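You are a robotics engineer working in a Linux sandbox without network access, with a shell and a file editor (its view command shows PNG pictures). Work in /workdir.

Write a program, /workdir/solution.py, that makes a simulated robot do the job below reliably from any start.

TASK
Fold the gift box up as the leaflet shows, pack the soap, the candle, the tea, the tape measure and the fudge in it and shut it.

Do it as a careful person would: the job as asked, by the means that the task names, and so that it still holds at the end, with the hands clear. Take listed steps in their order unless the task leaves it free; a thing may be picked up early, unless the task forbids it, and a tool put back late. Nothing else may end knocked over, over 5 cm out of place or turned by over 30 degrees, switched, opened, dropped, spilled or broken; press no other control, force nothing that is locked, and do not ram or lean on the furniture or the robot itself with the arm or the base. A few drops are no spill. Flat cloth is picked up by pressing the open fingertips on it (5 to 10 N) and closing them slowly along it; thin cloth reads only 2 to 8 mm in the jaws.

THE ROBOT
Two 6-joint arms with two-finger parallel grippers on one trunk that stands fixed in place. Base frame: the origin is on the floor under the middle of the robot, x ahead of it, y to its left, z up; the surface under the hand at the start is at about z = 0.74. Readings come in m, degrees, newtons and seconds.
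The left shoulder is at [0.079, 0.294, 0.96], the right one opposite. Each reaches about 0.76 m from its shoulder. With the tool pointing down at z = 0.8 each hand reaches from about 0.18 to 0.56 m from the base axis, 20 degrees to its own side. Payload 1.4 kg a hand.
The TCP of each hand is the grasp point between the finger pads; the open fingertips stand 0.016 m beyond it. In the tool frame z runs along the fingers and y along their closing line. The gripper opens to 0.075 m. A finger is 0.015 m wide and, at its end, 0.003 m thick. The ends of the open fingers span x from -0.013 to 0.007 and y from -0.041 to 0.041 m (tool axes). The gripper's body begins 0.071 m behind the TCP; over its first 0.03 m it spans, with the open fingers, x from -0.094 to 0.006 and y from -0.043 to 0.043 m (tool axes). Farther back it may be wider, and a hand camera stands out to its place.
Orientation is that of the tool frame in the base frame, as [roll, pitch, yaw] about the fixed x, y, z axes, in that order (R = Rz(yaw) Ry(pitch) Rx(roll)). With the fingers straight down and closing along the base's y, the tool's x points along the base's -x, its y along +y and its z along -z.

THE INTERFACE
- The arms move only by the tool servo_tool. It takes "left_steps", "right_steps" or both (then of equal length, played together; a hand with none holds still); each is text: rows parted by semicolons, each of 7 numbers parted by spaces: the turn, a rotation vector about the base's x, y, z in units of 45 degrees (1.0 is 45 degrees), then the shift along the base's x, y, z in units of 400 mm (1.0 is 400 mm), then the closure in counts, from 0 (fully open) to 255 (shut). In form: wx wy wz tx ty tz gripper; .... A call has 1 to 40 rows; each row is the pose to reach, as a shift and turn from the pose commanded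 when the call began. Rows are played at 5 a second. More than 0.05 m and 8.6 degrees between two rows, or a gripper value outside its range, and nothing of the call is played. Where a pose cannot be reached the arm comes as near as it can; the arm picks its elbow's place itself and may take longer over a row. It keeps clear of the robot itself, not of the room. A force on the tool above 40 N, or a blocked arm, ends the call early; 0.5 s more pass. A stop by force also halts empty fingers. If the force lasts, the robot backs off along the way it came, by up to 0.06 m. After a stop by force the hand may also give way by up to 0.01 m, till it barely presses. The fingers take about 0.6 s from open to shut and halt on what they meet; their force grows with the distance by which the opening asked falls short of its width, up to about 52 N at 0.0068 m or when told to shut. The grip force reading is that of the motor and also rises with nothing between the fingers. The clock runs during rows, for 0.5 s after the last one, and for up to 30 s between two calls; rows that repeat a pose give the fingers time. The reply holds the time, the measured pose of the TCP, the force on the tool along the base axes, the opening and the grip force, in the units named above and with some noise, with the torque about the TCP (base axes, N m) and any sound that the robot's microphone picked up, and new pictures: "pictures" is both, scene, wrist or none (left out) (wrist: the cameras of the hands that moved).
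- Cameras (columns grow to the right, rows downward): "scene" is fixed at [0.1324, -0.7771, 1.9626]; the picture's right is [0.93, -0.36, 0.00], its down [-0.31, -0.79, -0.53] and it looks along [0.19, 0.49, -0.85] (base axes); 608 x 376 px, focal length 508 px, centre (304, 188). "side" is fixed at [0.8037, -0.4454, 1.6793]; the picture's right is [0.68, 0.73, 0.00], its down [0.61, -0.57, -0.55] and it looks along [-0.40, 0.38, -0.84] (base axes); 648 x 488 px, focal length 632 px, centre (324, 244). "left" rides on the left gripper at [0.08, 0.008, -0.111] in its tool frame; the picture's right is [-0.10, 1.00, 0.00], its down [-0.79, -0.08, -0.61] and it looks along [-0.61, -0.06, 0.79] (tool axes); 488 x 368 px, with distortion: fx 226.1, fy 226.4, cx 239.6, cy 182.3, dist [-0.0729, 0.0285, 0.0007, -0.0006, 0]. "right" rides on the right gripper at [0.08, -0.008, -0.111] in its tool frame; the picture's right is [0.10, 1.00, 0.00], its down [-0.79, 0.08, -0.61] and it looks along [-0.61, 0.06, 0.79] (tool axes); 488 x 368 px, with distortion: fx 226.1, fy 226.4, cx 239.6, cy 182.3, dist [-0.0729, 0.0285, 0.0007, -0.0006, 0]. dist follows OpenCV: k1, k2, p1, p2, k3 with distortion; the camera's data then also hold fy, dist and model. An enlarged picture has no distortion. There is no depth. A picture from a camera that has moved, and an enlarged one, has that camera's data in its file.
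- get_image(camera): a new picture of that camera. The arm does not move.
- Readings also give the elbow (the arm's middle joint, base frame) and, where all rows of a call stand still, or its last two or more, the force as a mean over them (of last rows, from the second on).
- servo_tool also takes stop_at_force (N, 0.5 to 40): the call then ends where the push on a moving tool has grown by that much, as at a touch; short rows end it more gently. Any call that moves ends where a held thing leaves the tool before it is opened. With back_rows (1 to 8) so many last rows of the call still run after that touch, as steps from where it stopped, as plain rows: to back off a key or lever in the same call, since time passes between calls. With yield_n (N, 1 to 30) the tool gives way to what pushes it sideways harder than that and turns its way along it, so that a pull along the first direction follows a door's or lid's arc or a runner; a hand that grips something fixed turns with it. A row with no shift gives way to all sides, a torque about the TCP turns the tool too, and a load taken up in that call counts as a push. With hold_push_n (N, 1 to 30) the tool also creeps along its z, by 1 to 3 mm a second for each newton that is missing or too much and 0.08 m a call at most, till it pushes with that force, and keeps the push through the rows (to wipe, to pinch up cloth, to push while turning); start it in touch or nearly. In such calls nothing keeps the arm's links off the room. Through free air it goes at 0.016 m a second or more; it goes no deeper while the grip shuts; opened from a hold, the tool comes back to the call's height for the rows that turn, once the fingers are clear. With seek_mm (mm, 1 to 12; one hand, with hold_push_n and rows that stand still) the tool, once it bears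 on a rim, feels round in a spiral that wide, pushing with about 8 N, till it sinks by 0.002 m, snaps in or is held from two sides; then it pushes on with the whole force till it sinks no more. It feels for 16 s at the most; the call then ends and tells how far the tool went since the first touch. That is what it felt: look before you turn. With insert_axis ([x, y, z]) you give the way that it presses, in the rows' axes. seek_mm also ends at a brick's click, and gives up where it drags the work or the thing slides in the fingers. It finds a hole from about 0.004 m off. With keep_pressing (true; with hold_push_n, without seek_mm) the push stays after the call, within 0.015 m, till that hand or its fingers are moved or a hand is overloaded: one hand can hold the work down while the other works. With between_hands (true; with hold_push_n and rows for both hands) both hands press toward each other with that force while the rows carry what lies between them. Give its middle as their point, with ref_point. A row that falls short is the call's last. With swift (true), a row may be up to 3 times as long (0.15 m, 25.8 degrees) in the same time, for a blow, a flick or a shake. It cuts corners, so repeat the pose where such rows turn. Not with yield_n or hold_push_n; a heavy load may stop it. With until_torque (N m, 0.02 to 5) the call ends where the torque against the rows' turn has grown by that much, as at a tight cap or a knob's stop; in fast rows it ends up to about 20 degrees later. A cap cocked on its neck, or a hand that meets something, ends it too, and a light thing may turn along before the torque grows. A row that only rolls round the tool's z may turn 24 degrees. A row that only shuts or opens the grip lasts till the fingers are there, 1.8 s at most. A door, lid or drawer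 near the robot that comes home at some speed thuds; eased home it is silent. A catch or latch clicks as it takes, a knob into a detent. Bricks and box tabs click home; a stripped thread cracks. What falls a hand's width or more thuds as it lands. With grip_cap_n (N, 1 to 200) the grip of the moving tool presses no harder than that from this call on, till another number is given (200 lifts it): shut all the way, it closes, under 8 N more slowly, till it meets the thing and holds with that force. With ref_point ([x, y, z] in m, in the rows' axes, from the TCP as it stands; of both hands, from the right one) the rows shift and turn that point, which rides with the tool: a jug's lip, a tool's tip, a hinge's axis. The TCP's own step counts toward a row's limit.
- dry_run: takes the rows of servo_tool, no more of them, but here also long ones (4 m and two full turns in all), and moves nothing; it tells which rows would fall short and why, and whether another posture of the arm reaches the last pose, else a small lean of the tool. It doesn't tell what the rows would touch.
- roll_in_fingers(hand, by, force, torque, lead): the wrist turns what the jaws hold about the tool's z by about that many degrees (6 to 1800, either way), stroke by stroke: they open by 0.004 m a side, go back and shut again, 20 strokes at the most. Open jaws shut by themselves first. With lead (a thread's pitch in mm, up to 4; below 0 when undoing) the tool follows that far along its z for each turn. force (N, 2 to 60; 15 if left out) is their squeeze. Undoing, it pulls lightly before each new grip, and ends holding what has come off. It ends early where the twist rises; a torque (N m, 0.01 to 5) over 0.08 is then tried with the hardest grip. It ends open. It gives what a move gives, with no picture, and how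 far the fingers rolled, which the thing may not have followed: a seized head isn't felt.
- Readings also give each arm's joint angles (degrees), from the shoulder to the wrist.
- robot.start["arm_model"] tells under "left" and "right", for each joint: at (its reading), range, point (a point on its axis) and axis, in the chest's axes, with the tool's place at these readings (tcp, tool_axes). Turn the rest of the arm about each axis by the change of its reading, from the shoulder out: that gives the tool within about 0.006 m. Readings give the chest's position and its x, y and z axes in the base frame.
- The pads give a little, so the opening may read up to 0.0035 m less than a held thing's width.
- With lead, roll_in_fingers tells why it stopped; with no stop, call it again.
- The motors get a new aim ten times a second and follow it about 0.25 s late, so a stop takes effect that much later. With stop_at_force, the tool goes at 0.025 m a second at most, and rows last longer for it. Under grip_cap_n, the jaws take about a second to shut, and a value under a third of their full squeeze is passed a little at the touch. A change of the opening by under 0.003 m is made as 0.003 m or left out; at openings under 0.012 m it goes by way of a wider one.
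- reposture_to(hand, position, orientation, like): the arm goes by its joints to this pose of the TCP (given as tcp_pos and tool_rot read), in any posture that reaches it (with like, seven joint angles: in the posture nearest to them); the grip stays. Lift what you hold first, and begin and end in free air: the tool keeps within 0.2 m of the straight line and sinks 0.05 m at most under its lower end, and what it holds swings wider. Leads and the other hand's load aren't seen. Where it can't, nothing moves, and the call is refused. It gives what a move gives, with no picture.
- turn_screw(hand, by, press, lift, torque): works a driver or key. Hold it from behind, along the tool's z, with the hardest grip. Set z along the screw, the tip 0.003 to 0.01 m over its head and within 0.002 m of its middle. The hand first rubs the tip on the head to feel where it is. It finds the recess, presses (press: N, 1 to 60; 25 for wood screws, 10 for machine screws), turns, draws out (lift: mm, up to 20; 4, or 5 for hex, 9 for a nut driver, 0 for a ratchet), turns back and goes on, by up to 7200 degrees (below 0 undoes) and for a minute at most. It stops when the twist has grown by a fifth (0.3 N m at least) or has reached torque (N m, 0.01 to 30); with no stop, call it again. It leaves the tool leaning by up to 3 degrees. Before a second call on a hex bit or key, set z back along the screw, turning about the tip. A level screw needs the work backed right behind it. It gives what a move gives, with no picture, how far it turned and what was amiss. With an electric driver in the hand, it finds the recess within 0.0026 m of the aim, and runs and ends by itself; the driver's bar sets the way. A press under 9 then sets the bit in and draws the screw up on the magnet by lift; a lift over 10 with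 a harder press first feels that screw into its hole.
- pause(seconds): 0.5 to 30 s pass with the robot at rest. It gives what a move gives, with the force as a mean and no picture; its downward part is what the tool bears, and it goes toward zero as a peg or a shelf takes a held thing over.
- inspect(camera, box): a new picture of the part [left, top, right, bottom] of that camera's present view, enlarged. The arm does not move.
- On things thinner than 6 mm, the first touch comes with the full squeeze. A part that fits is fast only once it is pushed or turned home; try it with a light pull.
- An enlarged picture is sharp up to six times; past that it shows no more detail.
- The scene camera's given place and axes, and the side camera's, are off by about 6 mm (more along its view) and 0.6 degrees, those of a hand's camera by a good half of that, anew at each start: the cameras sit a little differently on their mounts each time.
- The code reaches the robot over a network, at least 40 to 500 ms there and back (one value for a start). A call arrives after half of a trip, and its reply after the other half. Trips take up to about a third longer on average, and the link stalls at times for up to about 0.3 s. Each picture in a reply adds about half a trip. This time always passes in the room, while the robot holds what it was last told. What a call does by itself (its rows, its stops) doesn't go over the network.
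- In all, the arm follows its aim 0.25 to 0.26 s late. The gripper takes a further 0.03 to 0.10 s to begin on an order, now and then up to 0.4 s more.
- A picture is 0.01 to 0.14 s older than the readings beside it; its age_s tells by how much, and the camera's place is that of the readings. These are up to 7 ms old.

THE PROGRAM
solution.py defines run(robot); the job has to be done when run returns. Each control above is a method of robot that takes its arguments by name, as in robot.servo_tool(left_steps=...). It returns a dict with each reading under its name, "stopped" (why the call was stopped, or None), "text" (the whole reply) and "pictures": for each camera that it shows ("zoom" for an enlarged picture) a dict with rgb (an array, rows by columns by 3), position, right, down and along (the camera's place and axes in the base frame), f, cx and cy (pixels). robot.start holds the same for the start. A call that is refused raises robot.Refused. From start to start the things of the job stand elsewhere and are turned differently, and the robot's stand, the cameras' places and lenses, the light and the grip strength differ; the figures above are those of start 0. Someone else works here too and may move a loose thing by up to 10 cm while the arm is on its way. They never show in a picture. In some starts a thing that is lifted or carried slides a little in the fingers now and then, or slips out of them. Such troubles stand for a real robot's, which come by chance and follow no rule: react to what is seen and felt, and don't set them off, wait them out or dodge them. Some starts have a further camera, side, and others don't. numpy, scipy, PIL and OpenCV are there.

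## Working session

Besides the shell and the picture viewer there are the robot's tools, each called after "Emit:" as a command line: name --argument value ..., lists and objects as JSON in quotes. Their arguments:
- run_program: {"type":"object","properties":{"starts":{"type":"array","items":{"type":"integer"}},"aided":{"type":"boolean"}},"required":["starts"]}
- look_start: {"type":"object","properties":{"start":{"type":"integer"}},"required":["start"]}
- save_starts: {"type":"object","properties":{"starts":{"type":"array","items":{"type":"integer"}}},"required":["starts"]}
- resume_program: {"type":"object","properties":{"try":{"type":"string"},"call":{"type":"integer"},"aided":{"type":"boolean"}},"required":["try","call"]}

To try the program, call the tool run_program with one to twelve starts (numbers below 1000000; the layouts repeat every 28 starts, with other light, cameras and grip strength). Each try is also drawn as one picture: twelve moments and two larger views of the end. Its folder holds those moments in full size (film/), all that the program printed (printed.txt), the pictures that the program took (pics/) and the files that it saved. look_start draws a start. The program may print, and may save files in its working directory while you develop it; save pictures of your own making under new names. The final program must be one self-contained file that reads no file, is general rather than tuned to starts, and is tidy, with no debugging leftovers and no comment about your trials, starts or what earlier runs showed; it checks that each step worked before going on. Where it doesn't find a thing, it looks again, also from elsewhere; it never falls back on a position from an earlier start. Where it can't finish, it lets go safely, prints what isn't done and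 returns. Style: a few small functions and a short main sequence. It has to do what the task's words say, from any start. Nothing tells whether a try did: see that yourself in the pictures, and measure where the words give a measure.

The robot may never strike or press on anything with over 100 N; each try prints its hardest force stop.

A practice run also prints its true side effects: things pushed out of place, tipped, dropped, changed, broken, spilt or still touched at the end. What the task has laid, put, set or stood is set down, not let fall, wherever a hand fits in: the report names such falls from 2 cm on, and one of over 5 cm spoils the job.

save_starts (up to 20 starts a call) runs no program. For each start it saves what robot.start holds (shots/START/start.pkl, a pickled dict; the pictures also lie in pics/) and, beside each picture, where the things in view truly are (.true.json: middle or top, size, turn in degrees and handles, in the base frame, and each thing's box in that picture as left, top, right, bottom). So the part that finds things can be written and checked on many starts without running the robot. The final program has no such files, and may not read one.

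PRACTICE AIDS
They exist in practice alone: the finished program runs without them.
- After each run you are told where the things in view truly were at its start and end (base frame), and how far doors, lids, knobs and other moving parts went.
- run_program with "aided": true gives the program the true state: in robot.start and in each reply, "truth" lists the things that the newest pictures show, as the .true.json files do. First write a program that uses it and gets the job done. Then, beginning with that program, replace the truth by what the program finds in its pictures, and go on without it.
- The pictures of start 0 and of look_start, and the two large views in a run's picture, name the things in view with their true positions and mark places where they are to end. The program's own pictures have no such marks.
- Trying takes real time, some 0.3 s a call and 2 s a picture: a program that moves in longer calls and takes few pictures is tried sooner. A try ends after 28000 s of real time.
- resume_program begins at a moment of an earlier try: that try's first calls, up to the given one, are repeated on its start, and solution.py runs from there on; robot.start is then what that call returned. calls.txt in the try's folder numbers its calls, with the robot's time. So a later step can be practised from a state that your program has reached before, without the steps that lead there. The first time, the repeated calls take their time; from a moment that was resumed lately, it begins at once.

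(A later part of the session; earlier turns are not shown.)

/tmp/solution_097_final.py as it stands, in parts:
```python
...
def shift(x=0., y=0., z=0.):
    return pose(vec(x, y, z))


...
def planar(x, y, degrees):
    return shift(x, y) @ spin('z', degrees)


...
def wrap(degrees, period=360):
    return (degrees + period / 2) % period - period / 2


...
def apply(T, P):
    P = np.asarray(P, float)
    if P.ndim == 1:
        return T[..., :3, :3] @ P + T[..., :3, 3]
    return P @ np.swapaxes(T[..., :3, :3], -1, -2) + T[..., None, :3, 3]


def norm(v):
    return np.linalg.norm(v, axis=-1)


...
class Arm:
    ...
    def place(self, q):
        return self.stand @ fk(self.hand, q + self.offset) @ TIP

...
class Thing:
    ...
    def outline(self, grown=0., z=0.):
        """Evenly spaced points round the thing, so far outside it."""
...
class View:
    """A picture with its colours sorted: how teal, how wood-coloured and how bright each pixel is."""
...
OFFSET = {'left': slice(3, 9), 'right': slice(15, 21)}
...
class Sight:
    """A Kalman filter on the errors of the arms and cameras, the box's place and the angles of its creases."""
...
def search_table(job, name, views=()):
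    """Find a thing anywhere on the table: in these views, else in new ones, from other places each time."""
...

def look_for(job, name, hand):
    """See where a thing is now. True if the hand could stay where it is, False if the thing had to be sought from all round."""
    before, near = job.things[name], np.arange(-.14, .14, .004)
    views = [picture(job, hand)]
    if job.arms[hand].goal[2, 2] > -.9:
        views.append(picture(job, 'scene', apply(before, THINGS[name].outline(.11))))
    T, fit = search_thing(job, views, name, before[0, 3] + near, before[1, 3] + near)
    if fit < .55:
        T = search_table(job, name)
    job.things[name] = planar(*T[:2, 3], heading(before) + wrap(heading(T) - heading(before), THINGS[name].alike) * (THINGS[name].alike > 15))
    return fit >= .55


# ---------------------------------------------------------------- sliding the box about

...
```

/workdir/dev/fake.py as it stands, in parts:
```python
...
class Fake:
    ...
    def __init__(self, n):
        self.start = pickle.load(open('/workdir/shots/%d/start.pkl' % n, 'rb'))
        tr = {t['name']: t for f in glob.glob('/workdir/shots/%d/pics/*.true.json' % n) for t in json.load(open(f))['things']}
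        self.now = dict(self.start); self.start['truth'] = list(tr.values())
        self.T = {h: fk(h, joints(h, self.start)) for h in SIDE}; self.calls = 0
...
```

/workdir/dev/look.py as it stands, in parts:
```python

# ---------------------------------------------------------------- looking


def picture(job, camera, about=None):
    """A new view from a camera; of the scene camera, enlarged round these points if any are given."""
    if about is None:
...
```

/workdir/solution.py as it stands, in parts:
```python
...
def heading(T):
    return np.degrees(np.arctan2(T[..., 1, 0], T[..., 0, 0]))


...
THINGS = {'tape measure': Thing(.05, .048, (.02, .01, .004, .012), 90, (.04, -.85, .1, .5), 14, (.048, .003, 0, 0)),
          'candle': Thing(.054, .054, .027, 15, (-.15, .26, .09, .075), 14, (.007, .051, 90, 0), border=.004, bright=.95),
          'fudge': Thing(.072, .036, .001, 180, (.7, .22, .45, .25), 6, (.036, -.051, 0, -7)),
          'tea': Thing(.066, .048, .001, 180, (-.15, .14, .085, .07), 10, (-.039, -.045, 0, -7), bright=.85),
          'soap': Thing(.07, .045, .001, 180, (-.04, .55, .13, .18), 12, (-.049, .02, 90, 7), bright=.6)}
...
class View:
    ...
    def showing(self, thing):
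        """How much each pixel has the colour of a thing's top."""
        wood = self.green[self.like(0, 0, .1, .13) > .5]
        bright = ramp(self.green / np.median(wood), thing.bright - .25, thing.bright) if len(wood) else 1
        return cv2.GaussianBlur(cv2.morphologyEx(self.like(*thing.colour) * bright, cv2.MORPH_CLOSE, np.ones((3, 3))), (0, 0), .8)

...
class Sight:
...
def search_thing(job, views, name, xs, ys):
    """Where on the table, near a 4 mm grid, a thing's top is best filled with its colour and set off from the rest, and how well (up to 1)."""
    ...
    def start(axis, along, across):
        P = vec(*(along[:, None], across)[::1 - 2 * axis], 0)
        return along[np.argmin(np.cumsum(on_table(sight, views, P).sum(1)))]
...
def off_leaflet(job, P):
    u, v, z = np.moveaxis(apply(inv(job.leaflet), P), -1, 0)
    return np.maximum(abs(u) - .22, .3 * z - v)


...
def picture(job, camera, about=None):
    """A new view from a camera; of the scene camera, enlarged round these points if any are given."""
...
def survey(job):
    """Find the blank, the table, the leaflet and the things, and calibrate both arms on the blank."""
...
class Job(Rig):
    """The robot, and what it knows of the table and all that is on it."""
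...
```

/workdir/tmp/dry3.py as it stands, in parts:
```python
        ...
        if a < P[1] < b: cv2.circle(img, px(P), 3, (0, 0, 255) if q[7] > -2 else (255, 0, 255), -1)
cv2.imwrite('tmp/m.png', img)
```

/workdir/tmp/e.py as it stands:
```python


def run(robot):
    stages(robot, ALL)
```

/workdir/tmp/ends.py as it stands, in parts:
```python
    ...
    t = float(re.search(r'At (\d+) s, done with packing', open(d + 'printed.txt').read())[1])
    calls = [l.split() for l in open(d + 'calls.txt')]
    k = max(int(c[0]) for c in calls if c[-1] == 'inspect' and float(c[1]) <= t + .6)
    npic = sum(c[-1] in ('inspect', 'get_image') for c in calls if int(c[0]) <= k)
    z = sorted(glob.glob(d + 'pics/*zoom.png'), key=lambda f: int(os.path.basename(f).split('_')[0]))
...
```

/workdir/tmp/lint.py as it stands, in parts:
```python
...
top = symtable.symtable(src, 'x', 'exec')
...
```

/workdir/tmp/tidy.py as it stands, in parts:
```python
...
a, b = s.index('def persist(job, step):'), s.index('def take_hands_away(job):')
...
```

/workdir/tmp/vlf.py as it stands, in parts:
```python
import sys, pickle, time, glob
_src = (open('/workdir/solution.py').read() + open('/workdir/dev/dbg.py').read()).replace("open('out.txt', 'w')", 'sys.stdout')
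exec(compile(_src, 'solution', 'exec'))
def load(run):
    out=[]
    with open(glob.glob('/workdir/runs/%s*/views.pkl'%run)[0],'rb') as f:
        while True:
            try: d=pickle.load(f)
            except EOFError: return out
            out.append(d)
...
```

View /workdir/tmp/packed.png

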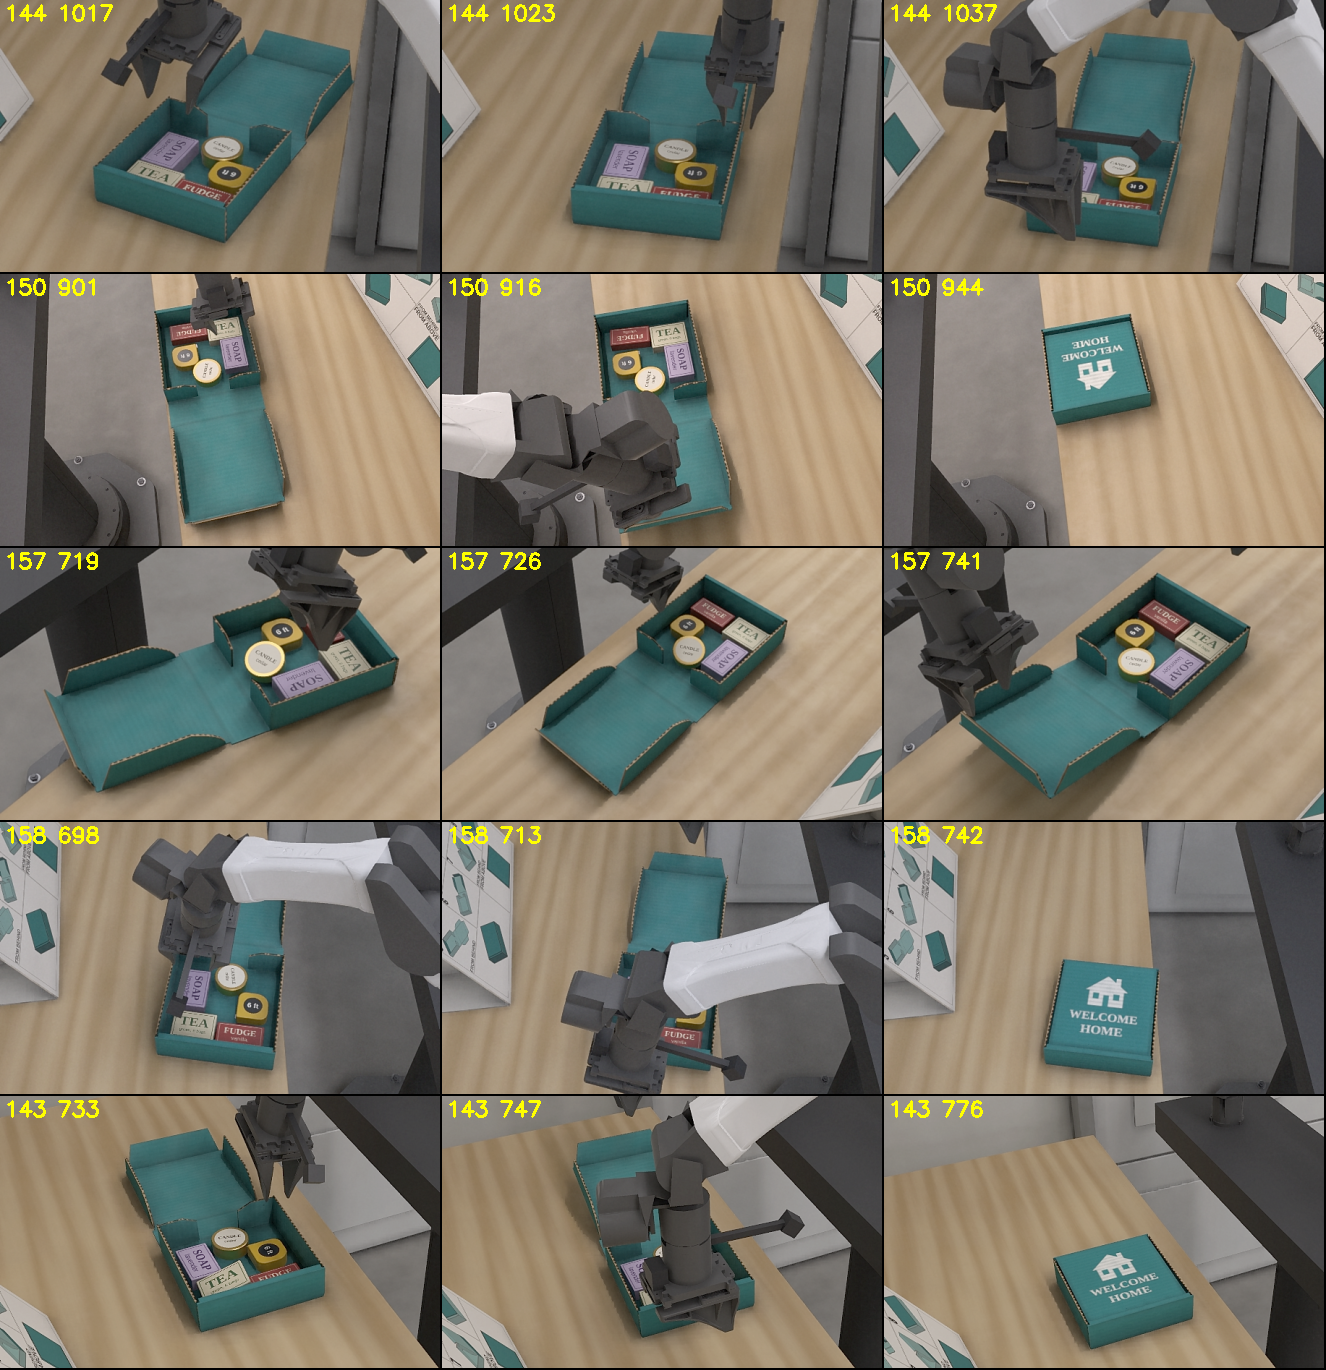

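```bash
cd /workdir && cat > tmp/cs.py <<'EOF'
"""contact sheet: cs.py START T0 T1 KIND [every] [cols] [w]"""
import cv2, glob, numpy as np, os, sys, json
s, t0, t1, kind = sys.argv[1], float(sys.argv[2]), float(sys.argv[3]), sys.argv[4]
every, cols, w = [int(v) for v in (sys.argv[5:] + ['1', '5', '300'][len(sys.argv) - 5:])]
d = glob.glob('runs/09[7-9]_start%s/' % s)[-1]
calls = [l.split() for l in open(d + 'calls.txt')]
pc = [c for c in calls if c[-1] in ('inspect', 'get_image')]
fs = sorted((f for f in glob.glob(d + 'pics/*.png') if not os.path.basename(f).startswith('000')), key=lambda f: int(os.path.basename(f).split('_')[0]))
print(len(pc), len(fs))
sel = [(c, f) for c, f in zip(pc, fs) if t0 <= float(c[1]) <= t1 and any(k in f for k in kind.split(','))][::every]
ims = []
for c, f in sel:
    im = np.uint8(255 * (cv2.imread(f) / 255.) ** .7); h = w * 7 // 10
    sc = min(w / im.shape[1], h / im.shape[0]); im = cv2.resize(im, None, fx=sc, fy=sc, interpolation=cv2.INTER_AREA)
    o = np.zeros((h + 2, w + 2, 3), np.uint8); o[:im.shape[0], :im.shape[1]] = im
    cv2.putText(o, '#%s %.0fs %s' % (c[0], float(c[1]), os.path.basename(f).split('_')[1][0]), (4, 16), 0, .55, (0, 255, 255), 2); ims.append(o)
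ims += [0 * ims[0]] * (-len(ims) % cols)
cv2.imwrite('tmp/m.png', np.vstack([np.hstack(ims[i:i+cols]) for i in range(0, len(ims), cols)])); print(len(sel))
EOF
python3 tmp/cs.py 150 83 588 zoom 1 6 250; awk '$2>83 && $2<590 {printf "%s", substr($4,1,1)}' runs/097_start150/calls.txt; echo; cat runs/097_start150/pics/100_*.json | head -c 600
```

```text
248 248
23
sisgssssssssssgsgssssssssssgsgissgssssssssssgsgissssssssssgissgissggsggsggsgssgisgissggsggsggsgssgisgissggsggsggsgssgisgissggsggsggsgssgisgissggsggsggsgssgisgissggsggsggsgssssgisgisgissggsggsggsgssgisgissggsggsggsgssgisgissggsggsggsgssgissssssssssgigicat: 'runs/097_start150/pics/100_*.json': No such file or directory
```

View /workdir/tmp/m.png

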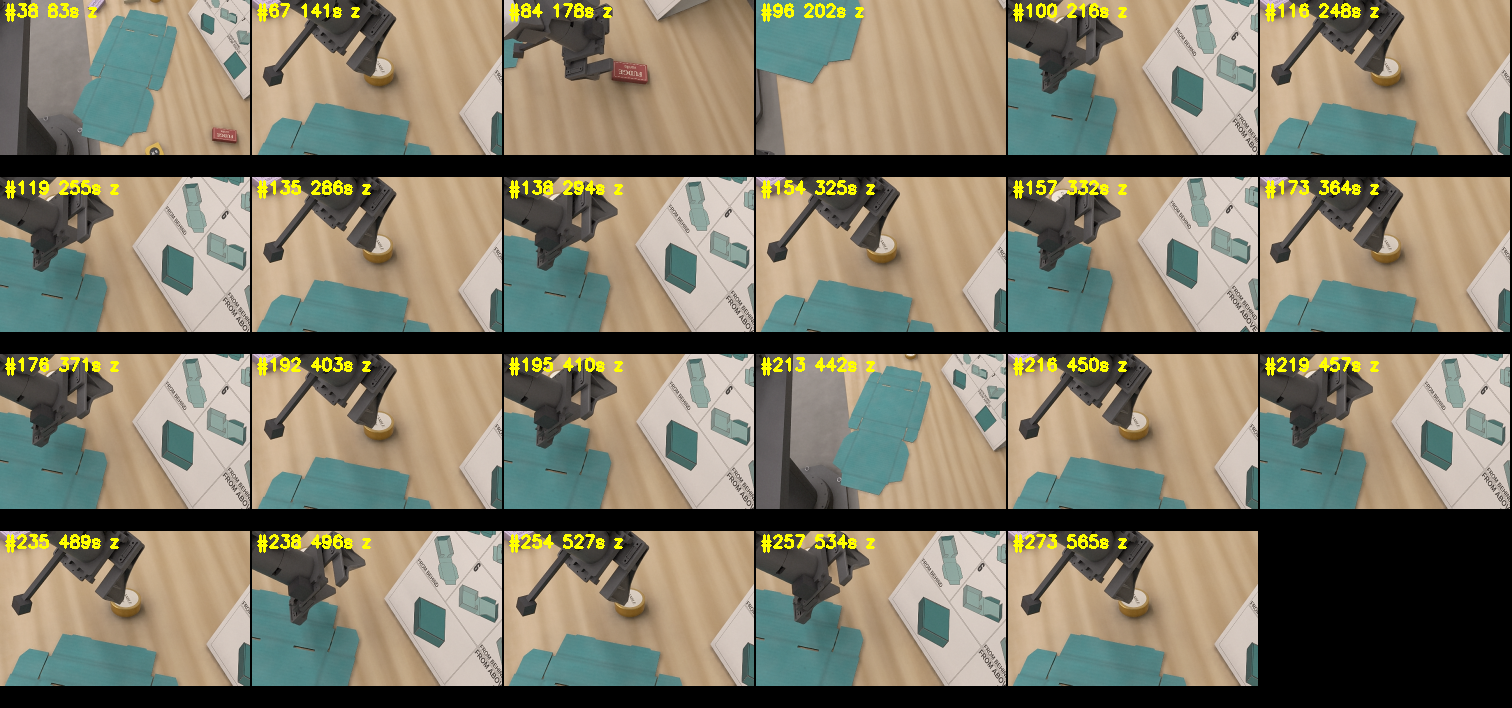

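Emit:
save_starts --starts '[150,144]'

```text
shots/150: start.pkl, pics/000_scene.true.json, pics/000_right.true.json, pics/000_left.true.json, pics/000_side.true.json
shots/144: start.pkl, pics/000_scene.true.json, pics/000_right.true.json, pics/000_left.true.json, pics/000_side.true.json
```

```bash
cd /workdir && ls runs/097_start150/pics | sed -n 1,70p | grep png | tr '\n' ' '; cat $(ls runs/097_start150/pics/*_left.json | sed -n 3p); python3 tmp/cs.py 150 138 260 left 1 3 488
```

```text
000_left.png 000_right.png 000_scene.png 000_side.png 002_left.png 003_right.png 006_left.png 007_right.png 009_left.png 010_right.png 013_scene.png 016_left.png 018_left.png 021_left.png 023_left.png 026_left.png 029_left.png 033_right.png 036_right.png 038_right.png 041_right.png 043_right.png 046_right.png 049_zoom.png 052_left.png 066_left.png 069_left.png 083_left.png 085_left.png 086_zoom.png 090_right.png 103_right.png 106_right.png 107_zoom.png 120_right.png {"position": [0.1998, 0.2201, 1.1644], "right": [0.6082, 0.7938, 0.0031], "down": [0.4727, -0.3652, 0.802], "along": [0.6377, -0.4864, -0.5973], "f": 226.1, "cx": 239.6, "cy": 182.3, "fy": 226.4, "dist": [-0.0729, 0.0285, 0.0007, -0.0006, 0], "model": "radial", "age_s": 0.047}248 248
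7
```

View /workdir/tmp/m.png

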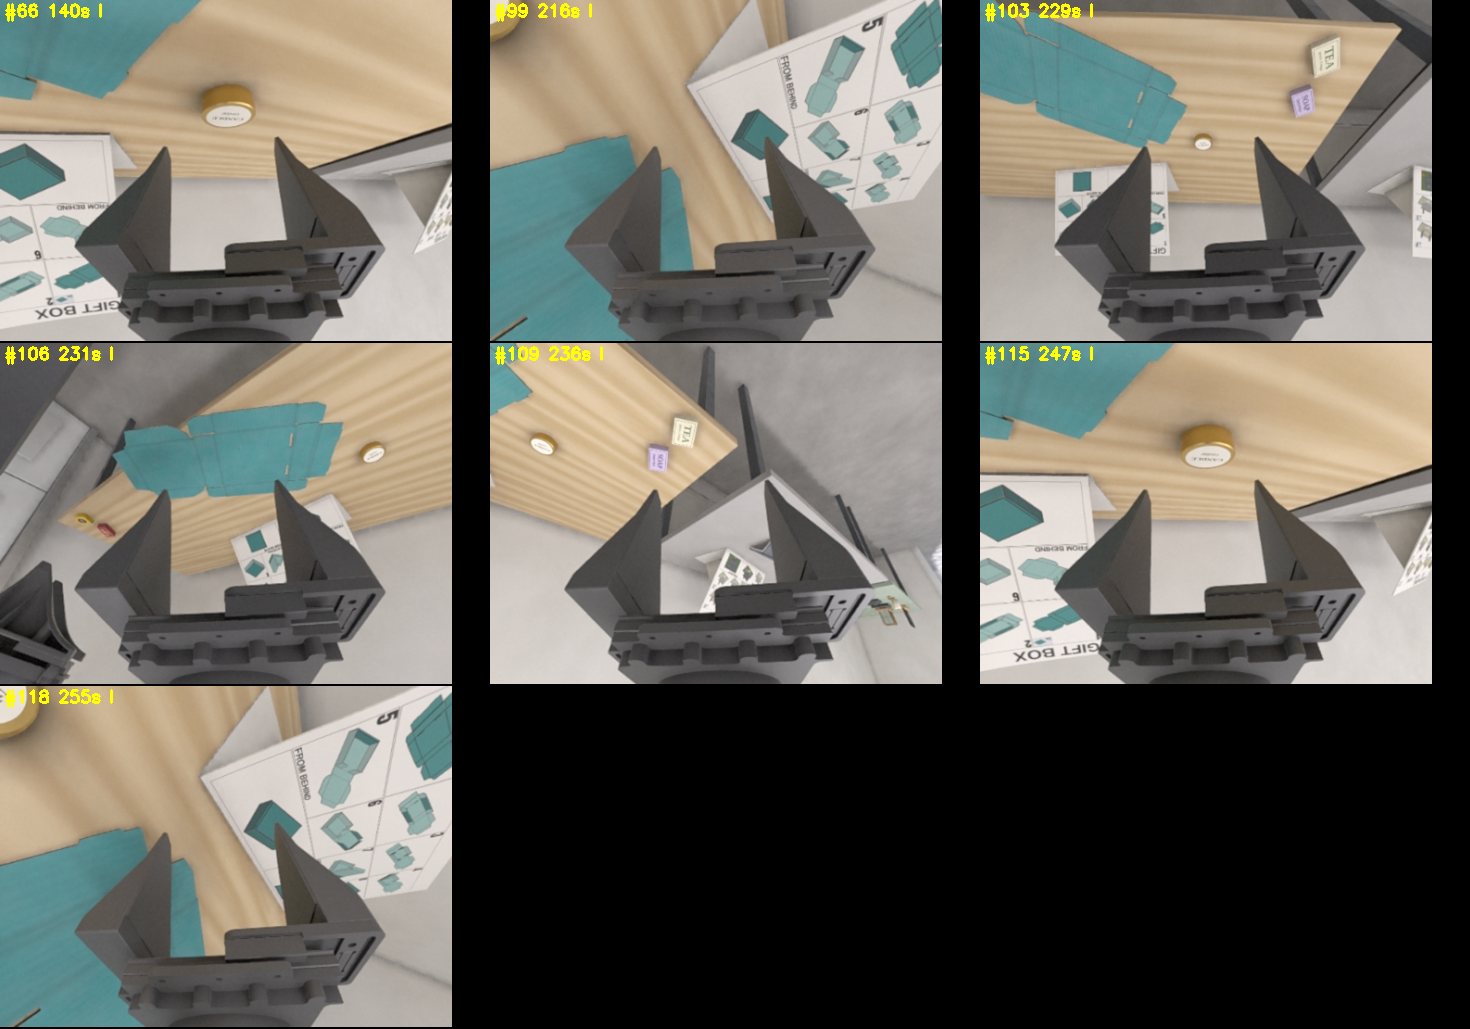

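```bash
cd /workdir && cat > tmp/rp.py <<'EOF'
"""Replay of a final run's pictures."""
import pickle, glob, os, json, cv2, numpy as np, runpy, sys, time, types
np.set_printoptions(precision=3, suppress=True, linewidth=170)
def module(path='/workdir/solution.py'):
    M = types.ModuleType('m'); exec(compile(open(path).read(), path, 'exec'), M.__dict__); return M
class Replay:
    class Refused(Exception): pass
    def __init__(s, n):
        s.d = glob.glob('/workdir/runs/09[7-9]_start%d/' % n)[-1]
        s.start = pickle.load(open('/workdir/shots/%d/start.pkl' % n, 'rb')); s.now = dict(s.start, text='', stopped=None)
        s.calls = [c for c in (l.split() for l in open(s.d + 'calls.txt')) if c[-1] in ('inspect', 'get_image')]
        s.fs = sorted((f for f in glob.glob(s.d + 'pics/*.png') if not os.path.basename(f).startswith('000')), key=lambda f: int(os.path.basename(f).split('_')[0]))
        s.k = 0
    def seek(s, call): s.k = [int(c[0]) for c in s.calls].index(call)
    def servo_tool(s, **k): return s.now
    def shot(s, name):
        f = s.fs[s.k]; s.k += 1
        assert name in f, (name, f)
        d = json.load(open(f[:-3] + 'json')) if os.path.exists(f[:-3] + 'json') else {k: v for k, v in s.start['pictures'][name].items()}
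        return dict(s.now, pictures={name: dict(d, rgb=cv2.imread(f)[..., ::-1].copy())})
    def get_image(s, camera): return s.shot(camera)
    def inspect(s, camera, box): return s.shot('zoom')
def surveyed(M, n):
    r = Replay(n); job = M.Job(r); M.survey(job); return r, job
def views_at(M, r, job, call, n=2):
    r.seek(call); out = []
    for _ in range(n):
        cam = os.path.basename(r.fs[r.k]).split('_')[1][:-4]
        out.append(M.picture(job, 'scene', np.array([[.4, 0, 0]])) if cam == 'zoom' else M.picture(job, cam))
    return out
EOF
cat > tmp/r1.py <<'EOF'
exec(open('/workdir/tmp/rp.py').read())
M = module(); r, job = surveyed(M, 150)
print({n: T[:2, 3] for n, T in job.things.items()}, job.leaflet[:2, 3], M.heading(job.leaflet), job.edge)
ims = []
for call in (66, 115, 272):
    V = views_at(M, r, job, call); b = job.things['candle']
    for span in (.14, .03):
        near = np.arange(-span, span, .004)
        for vs in (V, V[:1], V[1:]):
            T, fit = M.search_thing(job, vs, 'candle', b[0, 3] + near, b[1, 3] + near); print(call, span, len(vs), vs[0].camera, T[:2, 3], round(fit, 2), 'off leaflet %.3f' % M.off_leaflet(job, T[:3, 3]))
    for v in V[:2 if call == 66 else 1]:
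        m = v.showing(M.THINGS['candle']); im = np.uint8(np.dstack([m * 255] * 3) * .6 + v.rgb.clip(0, 255) * .4)
        ims.append(cv2.resize(im, (488, 368)))
cv2.imwrite('tmp/m.png', np.vstack([np.hstack(ims[:2]), np.hstack(ims[2:])])[..., ::-1])
EOF
OMP_NUM_THREADS=1 python3 tmp/r1.py
```

```text
{'tape measure': array([ 0.519, -0.316]), 'candle': array([0.674, 0.329]), 'fudge': array([ 0.739, -0.31 ]), 'tea': array([0.568, 0.35 ]), 'soap': array([0.419, 0.338])} [ 0.828 -0.003] -82.9248940707575 0.3540000000000002
66 0.14 2 left [0.677 0.33 ] 0.81 off leaflet 0.130
66 0.14 1 left [0.772 0.195] 0.88 off leaflet 0.031
66 0.14 1 scene [0.674 0.328] 0.56 off leaflet 0.127
66 0.03 2 left [0.677 0.33 ] 0.81 off leaflet 0.130
66 0.03 1 left [0.678 0.331] 0.82 off leaflet 0.130
66 0.03 1 scene [0.673 0.327] 0.56 off leaflet 0.127
115 0.14 2 left [0.678 0.331] 0.83 off leaflet 0.130
115 0.14 1 left [0.679 0.331] 0.85 off leaflet 0.130
115 0.14 1 scene [0.674 0.327] 0.55 off leaflet 0.127
115 0.03 2 left [0.678 0.33 ] 0.83 off leaflet 0.130
115 0.03 1 left [0.679 0.331] 0.85 off leaflet 0.130
115 0.03 1 scene [0.674 0.327] 0.55 off leaflet 0.127
272 0.14 2 left [0.678 0.33 ] 0.84 off leaflet 0.129
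272 0.14 1 left [0.679 0.33 ] 0.85 off leaflet 0.129
272 0.14 1 scene [0.674 0.327] 0.58 off leaflet 0.127
272 0.03 2 left [0.678 0.33 ] 0.84 off leaflet 0.129
272 0.03 1 left [0.679 0.33 ] 0.85 off leaflet 0.129
272 0.03 1 scene [0.674 0.328] 0.58 off leaflet 0.127
```

View /workdir/tmp/m.png

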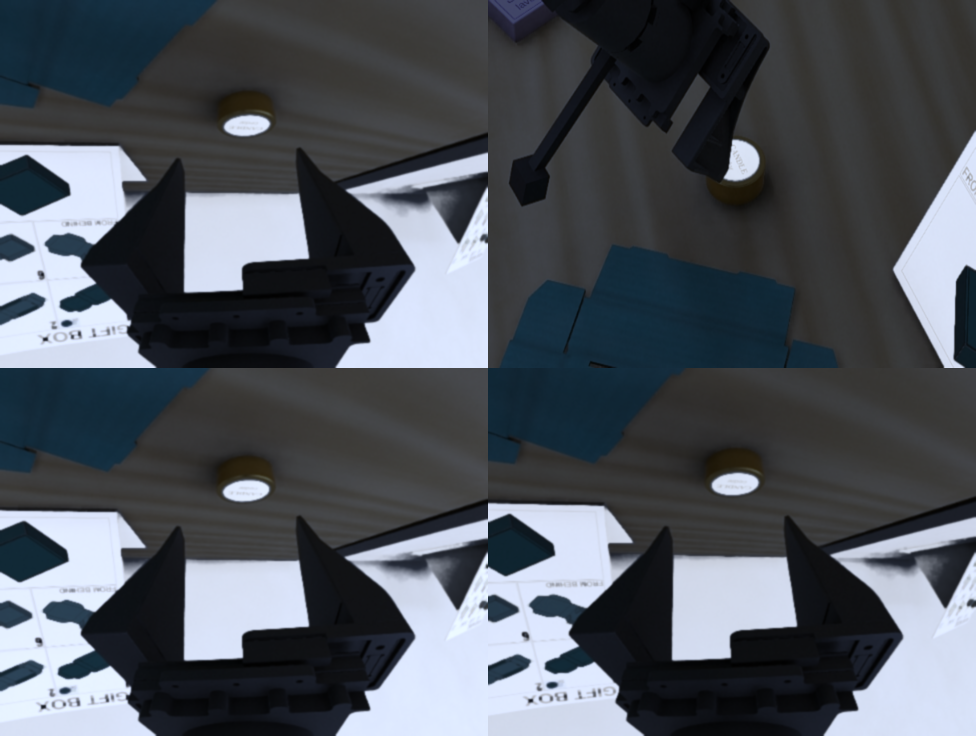

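```bash
cd /workdir && python3 tmp/cs.py 144 288 1085 zoom 1 6 250; awk '$2>288 && $2<1085 {printf "%s", substr($4,1,1)}' runs/097_start144/calls.txt; echo
```

```text
212 212
40
isssssssssgisssssssssgisssssssssgissssssssssssgisssssssssgisssssssssgisissssssssssgirsssssssssgisssssssssgisissssssssssssgirsssssssssgisssssssssgisissssssssssgisissssssssssgisisssssssssssgisisssssssssgisisssssssssssgissssssssssssgisssssssssgisisssssssssssgisisssssssssssgisissssssssssssssgisissssssssssssgisssssssssssgisssssssssgirsssssssssgissgissssssssssssssgi
```

View /workdir/tmp/m.png

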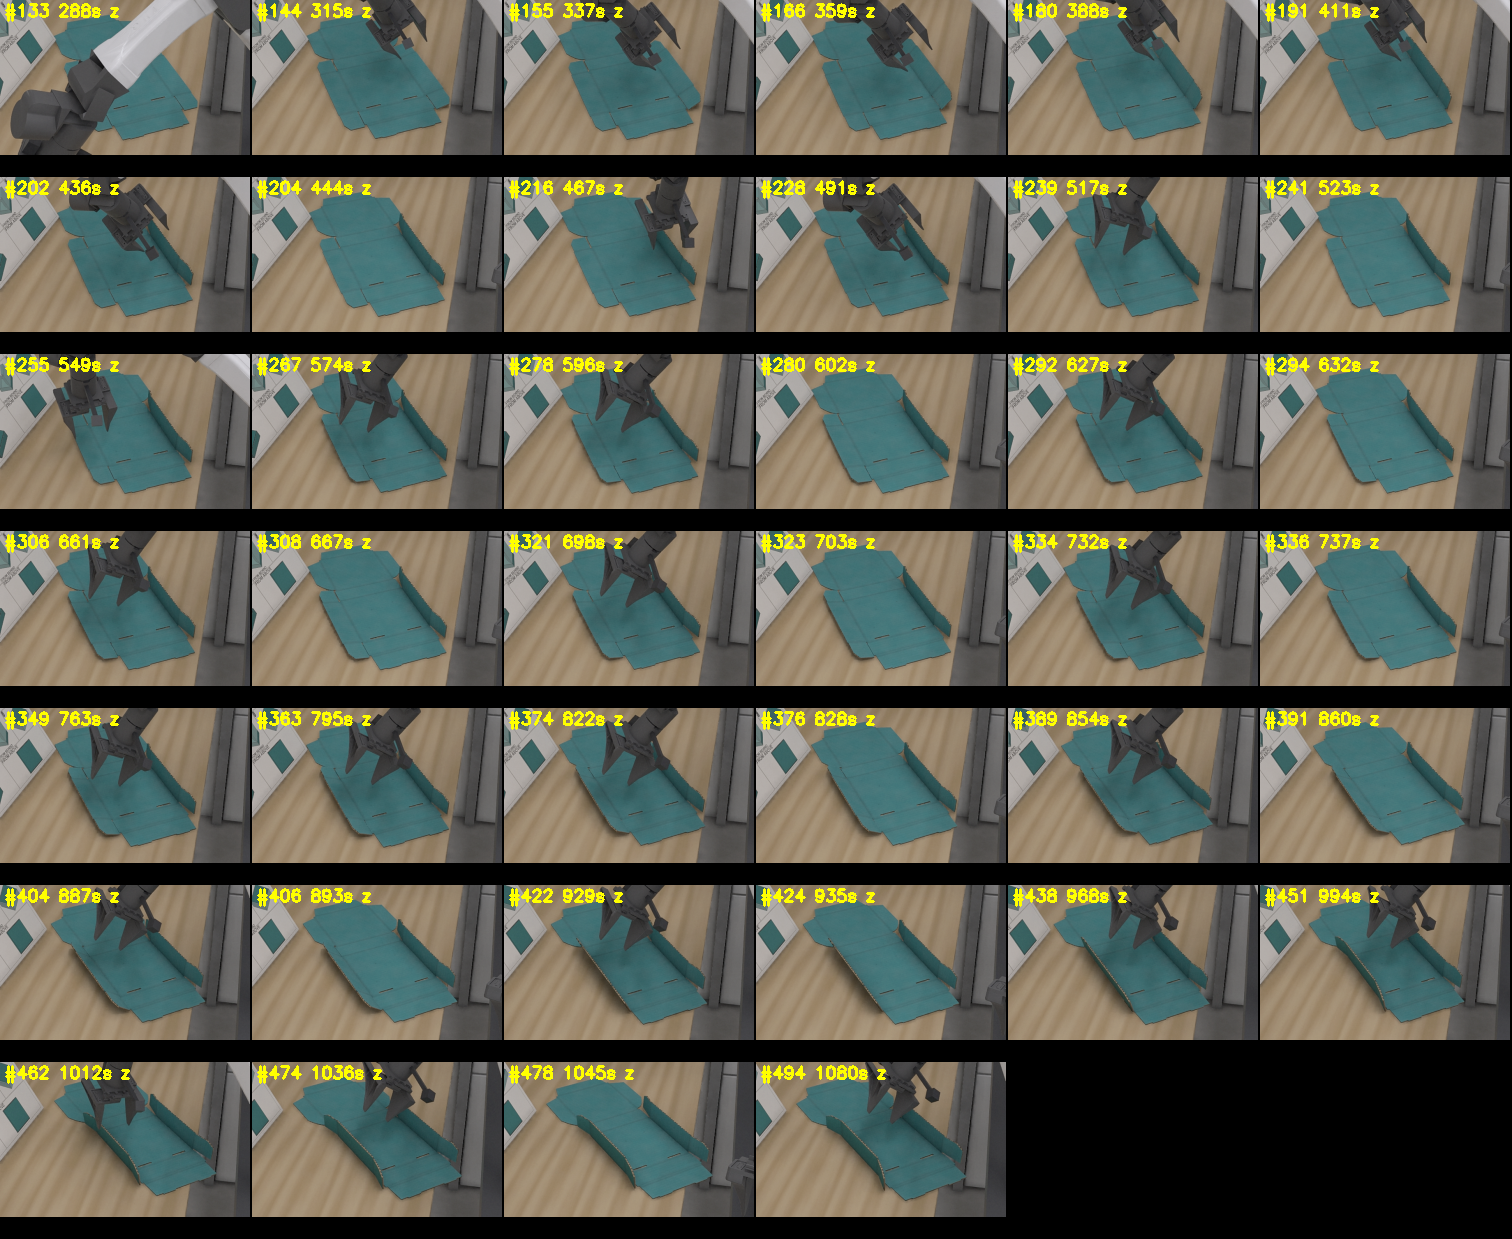

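```bash
cd /workdir && python3 - <<'EOF'
s = open('/tmp/solution_097_final.py').read()
a = s.index('def look_for(job, name, hand):'); b = s.index('# ---------------------------------------------------------------- sliding the box about')
s = s[:a] + '''def search_near(job, views, name):
    """Seek a thing where it was last seen, and farther round only if it is not plainly there: white paper can pass for a white top."""
    before = job.things[name][:2, 3]
    for far in (.03, .14):
        T, fit = search_thing(job, views, name, *(before[:, None] + np.arange(-far, far, .004)))
        if fit > .7 and norm(T[:2, 3] - before) < .025:
            break
    return T, fit


def look_for(job, name, hand):
    """See where a thing is now. True if the hand could stay where it is, False if the thing had to be sought from all round."""
    before, views = job.things[name], [picture(job, hand)]
    if job.arms[hand].goal[2, 2] > -.9:
        views.append(picture(job, 'scene', apply(before, THINGS[name].outline(.11))))
    T, fit = search_near(job, views, name)
    if fit < .55:
        T = search_table(job, name)
    job.things[name] = planar(*T[:2, 3], heading(before) + wrap(heading(T) - heading(before), THINGS[name].alike) * (THINGS[name].alike > 15))
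    return fit >= .55


''' + s[b:]
open('/tmp/cand.py', 'w').write(s)
EOF
python3 tmp/lint.py /tmp/cand.py; python3 - <<'EOF'
exec(open('/workdir/tmp/vl.py').read())
V = load('096_start107'); d = [v for v in V if isinstance(v.get('tag'), str)][0]
print({k: (type(v).__name__) for k, v in d.items()}); print([ (v['n'], v['camera'], v['tag']) for v in V if isinstance(v.get('tag'), str)][:12])
print(pickle.load(open('/workdir/runs/096_start107/cp_survey.pkl', 'rb'))[1].keys())
EOF
```

```text
unused globals {'run', '_'}
unused attrs set()
dups []
job attrs read but never set {'REACH', 'top', 'low', 'stroke', 'flip', '__dict__'}
{'n': 'int', 'camera': 'str', 'shot': 'dict', 'png': 'ndarray', 'gains': 'ndarray', 'q': 'ndarray', 'truth': 'list', 'x': 'ndarray', 'P': 'ndarray', 'angles': 'dict', 'box': 'ndarray', 'mounts': 'dict', 'read': 'dict', 'rawq': 'dict', 'way': 'dict', 'time': 'float', 'tag': 'str', 'things': 'dict', 'D': 'ndarray'}
[(40, 'right', 'fudge'), (51, 'right', 'fudge'), (54, 'left', 'soap'), (65, 'left', 'soap'), (67, 'left', 'candle'), (78, 'left', 'candle'), (80, 'left', 'tea'), (81, 'scene', 'tea'), (88, 'left', 'tea'), (89, 'scene', 'tea'), (92, 'left', 'tea'), (103, 'left', 'tea')]
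dict_keys(['clicks', 'stops', 'gains', 'aside', 'angles', 'things', 'front', 'mishaps', 'packing', 'box', 'edge', 'ends', 'leaflet', 'square', 'D', '_sight', '_scene'])
```

```bash
cd /workdir && cat > tmp/r2.py <<'EOF'
exec(open('/workdir/tmp/vl.py').read())
exec(open('/workdir/tmp/rp.py').read())
M = module('/tmp/cand.py'); E = []
for run in sys.argv[1:]:
    V = load(run); cp = pickle.load(open('/workdir/runs/%s/cp_survey.pkl' % run, 'rb'))[1]
    for i, d in enumerate(V):
        name = d['tag']
        if not isinstance(name, str) or d['camera'] == 'scene' or (V[i - 1]['tag'] == name and d['n'] - V[i - 1]['n'] < 3 and V[i - 1]['camera'] != 'scene'): continue
        t = [t for t in d['truth'] if t['name'] == name]
        if not t or d['D'] is None or d['q'] is None: continue
        true = (d['D'] @ planar(*t[0]['centre'][:2], t[0]['yaw']))
        before = d['things'][name]
        if norm((before - true)[:2, 3]) > .13: continue
        ds = [d] + [e for e in V[i + 1:i + 2] if e['tag'] == name and e['camera'] == 'scene' and e['n'] == d['n'] + 1]
        views = [M.View(e['camera'], dict(e['shot'], rgb=cv2.imdecode(e['png'], 1)), e['gains'], e['q']) for e in ds]
        S = M.Sight.__new__(M.Sight); S.x, S.P, S.mounts = d['x'].copy(), d['P'], d['mounts']
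        job = types.SimpleNamespace(sight=S, box=d['box'], edge=cp['edge'], ends=cp['ends'], leaflet=cp['leaflet'], things=dict(d['things']))
        near = np.arange(-.14, .14, .004)
        To, fo = M.search_thing(job, views, name, before[0, 3] + near, before[1, 3] + near)
        Tn, fn = M.search_near(job, views, name)
        a = np.random.uniform(0, 6.3); job.things[name] = shift(*np.random.uniform(.015, .1) * np.r_[np.cos(a), np.sin(a)]) @ true
        Ts, fs = M.search_near(job, views, name)
        e = [1000 * norm((T - true)[:2, 3]) for T in (To, Tn, Ts)]; r = [abs(wrap(heading(T) - heading(true), THINGS[name].alike)) * (name != 'candle') for T in (To, Tn, Ts)]
        E.append(e + r + [fo, fn, fs])
        if max(e) > 7 and max(fo, fn, fs) > .55 or max(r) > 7 and max(fo, fn, fs) > .55: print(run, d['n'], name, len(views), 'moved %.0f' % (1000 * norm((before - true)[:2, 3])), np.round(E[-1], 2), flush=True)
E = np.array(E); print(len(E), 'median', np.median(E, 0).round(2), 'p90', np.percentile(E, 90, 0).round(2))
EOF
export OMP_NUM_THREADS=1 OPENBLAS_NUM_THREADS=1; (timeout 200 python3 tmp/r2.py 096_start107 096_start108 096_start109 096_start110 096_start111 096_start117 > /tmp/r2a.txt 2>&1 &); time timeout 200 python3 tmp/r2.py 096_start119 096_start120 096_start121 096_start124 096_start126 096_start127 > /tmp/r2b.txt 2>&1; sleep 6; cat /tmp/r2a.txt /tmp/r2b.txt
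```

```text
096_start108 605 tape measure 1 moved 6 [1.6  2.72 2.86 7.9  4.18 1.67 0.88 0.88 0.9 ]
096_start109 51 tape measure 1 moved 7 [5.75 6.15 5.68 0.63 7.68 0.75 0.97 0.95 0.98]
096_start109 108 fudge 2 moved 5 [ 8.55 10.44 10.64  0.62  0.62  0.74  0.82  0.81  0.81]
096_start109 111 fudge 2 moved 22 [ 9.79 10.28 10.87  0.47  0.63  0.76  0.79  0.79  0.79]
096_start109 114 fudge 2 moved 10 [11.64  8.28 11.73  0.25  0.68  1.12  0.8   0.82  0.8 ]
096_start109 691 tape measure 1 moved 6 [9.09 8.91 8.95 1.03 0.18 1.11 0.98 0.98 0.98]
096_start109 723 fudge 1 moved 7 [7.99 9.33 8.87 0.01 0.56 0.21 0.93 0.94 0.94]
096_start110 575 tape measure 1 moved 2 [2.94 2.77 3.49 7.64 4.25 1.7  0.97 0.98 0.98]
096_start119 655 tape measure 1 moved 3 [2.93 3.41 2.95 2.23 7.33 0.11 0.94 0.9  0.94]
096_start126 40 fudge 2 moved 4 [9.   9.42 8.85 0.18 0.07 0.7  0.89 0.88 0.88]
096_start126 52 fudge 2 moved 9 [7.43 7.47 7.79 0.34 0.54 1.52 0.94 0.94 0.94]
096_start126 82 candle 1 moved 9 [7.32 7.56 7.29 0.   0.   0.   0.88 0.88 0.88]
096_start126 670 candle 1 moved 3 [12.85 12.96 12.9   0.    0.    0.    0.58  0.58  0.58]
096_start126 675 fudge 1 moved 7 [7.62 7.46 7.44 0.32 0.15 0.85 0.97 0.97 0.96]
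096_start127 52 fudge 2 moved 9 [7.08 7.38 7.11 0.54 0.05 0.42 0.93 0.94 0.93]
096_start127 576 tape measure 1 moved 16 [7.68 7.15 7.33 2.73 0.95 2.16 0.97 0.98 0.98]
096_start127 581 tape measure 1 moved 7 [6.98 7.07 7.1  1.82 1.06 8.68 0.99 0.99 0.94]
096_start127 614 fudge 1 moved 7 [7.51 7.24 7.54 0.74 0.23 0.05 0.96 0.96 0.96]
126 median [3.81 3.8  3.79 0.43 0.43 0.44 0.97 0.97 0.96] p90 [6.24 6.3  6.49 1.22 1.64 1.6  0.99 0.99 0.99]
real	0m22.994s
user	0m21.914s
sys	0m0.765s
```

```bash
cd /workdir && cat > tmp/r3.py <<'EOF'
exec(open('/workdir/tmp/rp.py').read())
M = module('/tmp/cand.py'); r, job = surveyed(M, 150); L = job.leaflet; b = job.things['candle']; near = np.arange(-.14, .14, .004)
for dy in (0, .01, .02):
    old = new = n = 0; where = []
    for call in (66, 115, 134, 153, 172):
        V = views_at(M, r, job, call); job.leaflet = L @ M.shift(y=dy)
        for _ in range(3):
            T = M.search_thing(job, V, 'candle', b[0, 3] + near, b[1, 3] + near)[0]; bad = M.norm((T - b)[:2, 3]) > .02; old += bad; where += [T[:2, 3]] * int(bad)
            new += M.norm((M.search_near(job, V, 'candle')[0] - b)[:2, 3]) > .02; n += 1
    print('leaflet off by', dy, 'wrong old', old, 'new', new, 'of', n, where[:2])
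r.seek(99); v = M.picture(job, 'left'); T = job.arms['left'].place(v.q); print('hand went for', (T @ M.shift(z=.08))[:3, 3])
EOF
OMP_NUM_THREADS=1 python3 tmp/r3.py
```

```text
leaflet off by 0 wrong old 0 new 0 of 15 []
leaflet off by 0.01 wrong old 0 new 0 of 15 []
leaflet off by 0.02 wrong old 0 new 0 of 15 []
hand went for [0.773 0.188 0.041]
```

```bash
cd /workdir && python3 - <<'EOF'
s = open('/tmp/cand.py').read()
for a, b in (("if fit > .7 and norm(T[:2, 3] - before) < .025:", "if fit > PLAIN and norm(T[:2, 3] - before) < .025:"), ("    if fit < .55:\n        T = search_table", "    if fit < PLAIN:\n        T = search_table"),
             ("    return fit >= .55\n", "    return fit >= PLAIN\n"), ("# ---------------------------------------------------------------- looking\n\n", "# ---------------------------------------------------------------- looking\n\nPLAIN = .55\n\n")):
    assert s.count(a) == 1, a
    s = s.replace(a, b)
open('/tmp/cand.py', 'w').write(s)
EOF
cat > tmp/r3.py <<'EOF'
exec(open('/workdir/tmp/rp.py').read())
M = module('/tmp/cand.py'); r, job = surveyed(M, 150); L = job.leaflet; b = job.things['candle']; near = np.arange(-.14, .14, .004); x0 = job.sight.x.copy()
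rng = np.random.default_rng(0)
for sd in (.005, .01, .015):
    old = new = n = 0; where = []; fits = []
    for call in (66, 115, 134, 153, 172):
        V = views_at(M, r, job, call)
        for _ in range(4):
            job.leaflet = L @ M.shift(y=rng.uniform(0, .015)); job.sight.x = x0.copy(); job.sight.x[M.OFFSET['left']] += rng.normal(size=6) * sd * np.array([.4, .4, .4, 1, 1, 1])
            T = M.search_thing(job, V, 'candle', b[0, 3] + near, b[1, 3] + near)[0]; bad = M.norm((T - b)[:2, 3]) > .03; old += bad; where += [T[:2, 3]] * int(bad)
            T, f = M.search_near(job, V, 'candle'); new += M.norm((T - b)[:2, 3]) > .03; n += 1; fits.append(f)
    print('joints off by', sd, 'wrong old', old, 'new', new, 'of', n, where[:2], 'least fit %.2f' % min(fits))
EOF
export OMP_NUM_THREADS=1 OPENBLAS_NUM_THREADS=1; (timeout 200 python3 tmp/r2.py 096_start107 096_start108 096_start109 096_start110 096_start111 096_start117 096_start119 096_start120 096_start121 096_start124 096_start126 096_start127 > /tmp/r2a.txt 2>&1 &); python3 tmp/r3.py; sleep 25; tail -22 /tmp/r2a.txt
```

```text
joints off by 0.005 wrong old 2 new 0 of 20 [array([0.772, 0.197]), array([0.766, 0.199])] least fit 0.76
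joints off by 0.01 wrong old 8 new 0 of 20 [array([0.766, 0.197]), array([0.766, 0.195])] least fit 0.66
joints off by 0.015 wrong old 4 new 0 of 20 [array([0.771, 0.186]), array([0.771, 0.186])] least fit 0.56
096_start109 108 fudge 2 moved 5 [10.35  8.39  7.97  0.47  0.47  0.69  0.81  0.82  0.82]
096_start109 111 fudge 2 moved 22 [11.13 10.47 10.2   0.58  0.36  0.27  0.79  0.79  0.79]
096_start109 114 fudge 2 moved 10 [21.17  8.25  8.85  0.27  0.96  1.05  0.75  0.82  0.82]
096_start109 126 fudge 2 moved 17 [7.12 6.89 7.84 0.35 0.04 0.15 0.9  0.91 0.88]
096_start109 691 tape measure 1 moved 6 [8.89 9.03 8.96 0.34 8.8  2.58 0.98 0.94 0.98]
096_start109 723 fudge 1 moved 7 [8.88 8.89 8.74 0.36 0.82 0.11 0.94 0.94 0.94]
```

```bash
sleep 12; cat /tmp/r2a.txt; cd /workdir; pgrep -af r2.py; cp /tmp/cand.py solution.py; python3 tmp/lint.py solution.py; diff /tmp/solution_097_final.py solution.py
```

```text
096_start109 108 fudge 2 moved 5 [10.35  8.39  7.97  0.47  0.47  0.69  0.81  0.82  0.82]
096_start109 111 fudge 2 moved 22 [11.13 10.47 10.2   0.58  0.36  0.27  0.79  0.79  0.79]
096_start109 114 fudge 2 moved 10 [21.17  8.25  8.85  0.27  0.96  1.05  0.75  0.82  0.82]
096_start109 126 fudge 2 moved 17 [7.12 6.89 7.84 0.35 0.04 0.15 0.9  0.91 0.88]
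096_start109 691 tape measure 1 moved 6 [8.89 9.03 8.96 0.34 8.8  2.58 0.98 0.94 0.98]
096_start109 723 fudge 1 moved 7 [8.88 8.89 8.74 0.36 0.82 0.11 0.94 0.94 0.94]
096_start126 40 fudge 2 moved 4 [9.45 9.45 9.1  0.62 0.07 0.78 0.88 0.88 0.88]
096_start126 52 fudge 2 moved 9 [7.76 7.09 7.21 1.11 0.84 0.85 0.95 0.93 0.93]
096_start126 82 candle 1 moved 9 [7.38 7.53 7.57 0.   0.   0.   0.88 0.88 0.88]
096_start126 670 candle 1 moved 3 [12.94 13.04 12.92  0.    0.    0.    0.58  0.58  0.58]
096_start126 675 fudge 1 moved 7 [7.8  7.68 7.7  0.1  0.69 0.52 0.97 0.97 0.97]
096_start127 52 fudge 2 moved 9 [7.24 6.91 7.31 0.15 0.19 0.5  0.93 0.93 0.93]
096_start127 576 tape measure 1 moved 16 [7.22 7.52 7.   0.98 0.02 2.75 0.98 0.98 0.98]
096_start127 581 tape measure 1 moved 7 [7.27 7.03 7.11 1.2  0.53 0.34 0.99 0.99 0.99]
096_start127 614 fudge 1 moved 7 [7.35 7.27 7.2  0.2  0.64 0.45 0.96 0.96 0.96]
23448 timeout 200 python3 tmp/r2.py 096_start107 096_start108 096_start109 096_start110 096_start111 096_start117 096_start119 096_start120 096_start121 096_start124 096_start126 096_start127
unused globals {'run', '_'}
unused attrs set()
dups []
job attrs read but never set {'stroke', 'top', 'flip', '__dict__', 'REACH', 'low'}
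1117a1118,1119
> PLAIN = .55
> 
1246a1249,1258
> def search_near(job, views, name):
>     """Seek a thing where it was last seen, and farther round only if it is not plainly there: white paper can pass for a white top."""
>     before = job.things[name][:2, 3]
>     for far in (.03, .14):
>         T, fit = search_thing(job, views, name, *(before[:, None] + np.arange(-far, far, .004)))
>         if fit > PLAIN and norm(T[:2, 3] - before) < .025:
>             break
>     return T, fit
> 
> 
1249,1250c1261
<     before, near = job.things[name], np.arange(-.14, .14, .004)
<     views = [picture(job, hand)]
---
>     before, views = job.things[name], [picture(job, hand)]
1253,1254c1264,1265
<     T, fit = search_thing(job, views, name, before[0, 3] + near, before[1, 3] + near)
<     if fit < .55:
---
>     T, fit = search_near(job, views, name)
>     if fit < PLAIN:
1257c1268
<     return fit >= .55
---
>     return fit >= PLAIN
```

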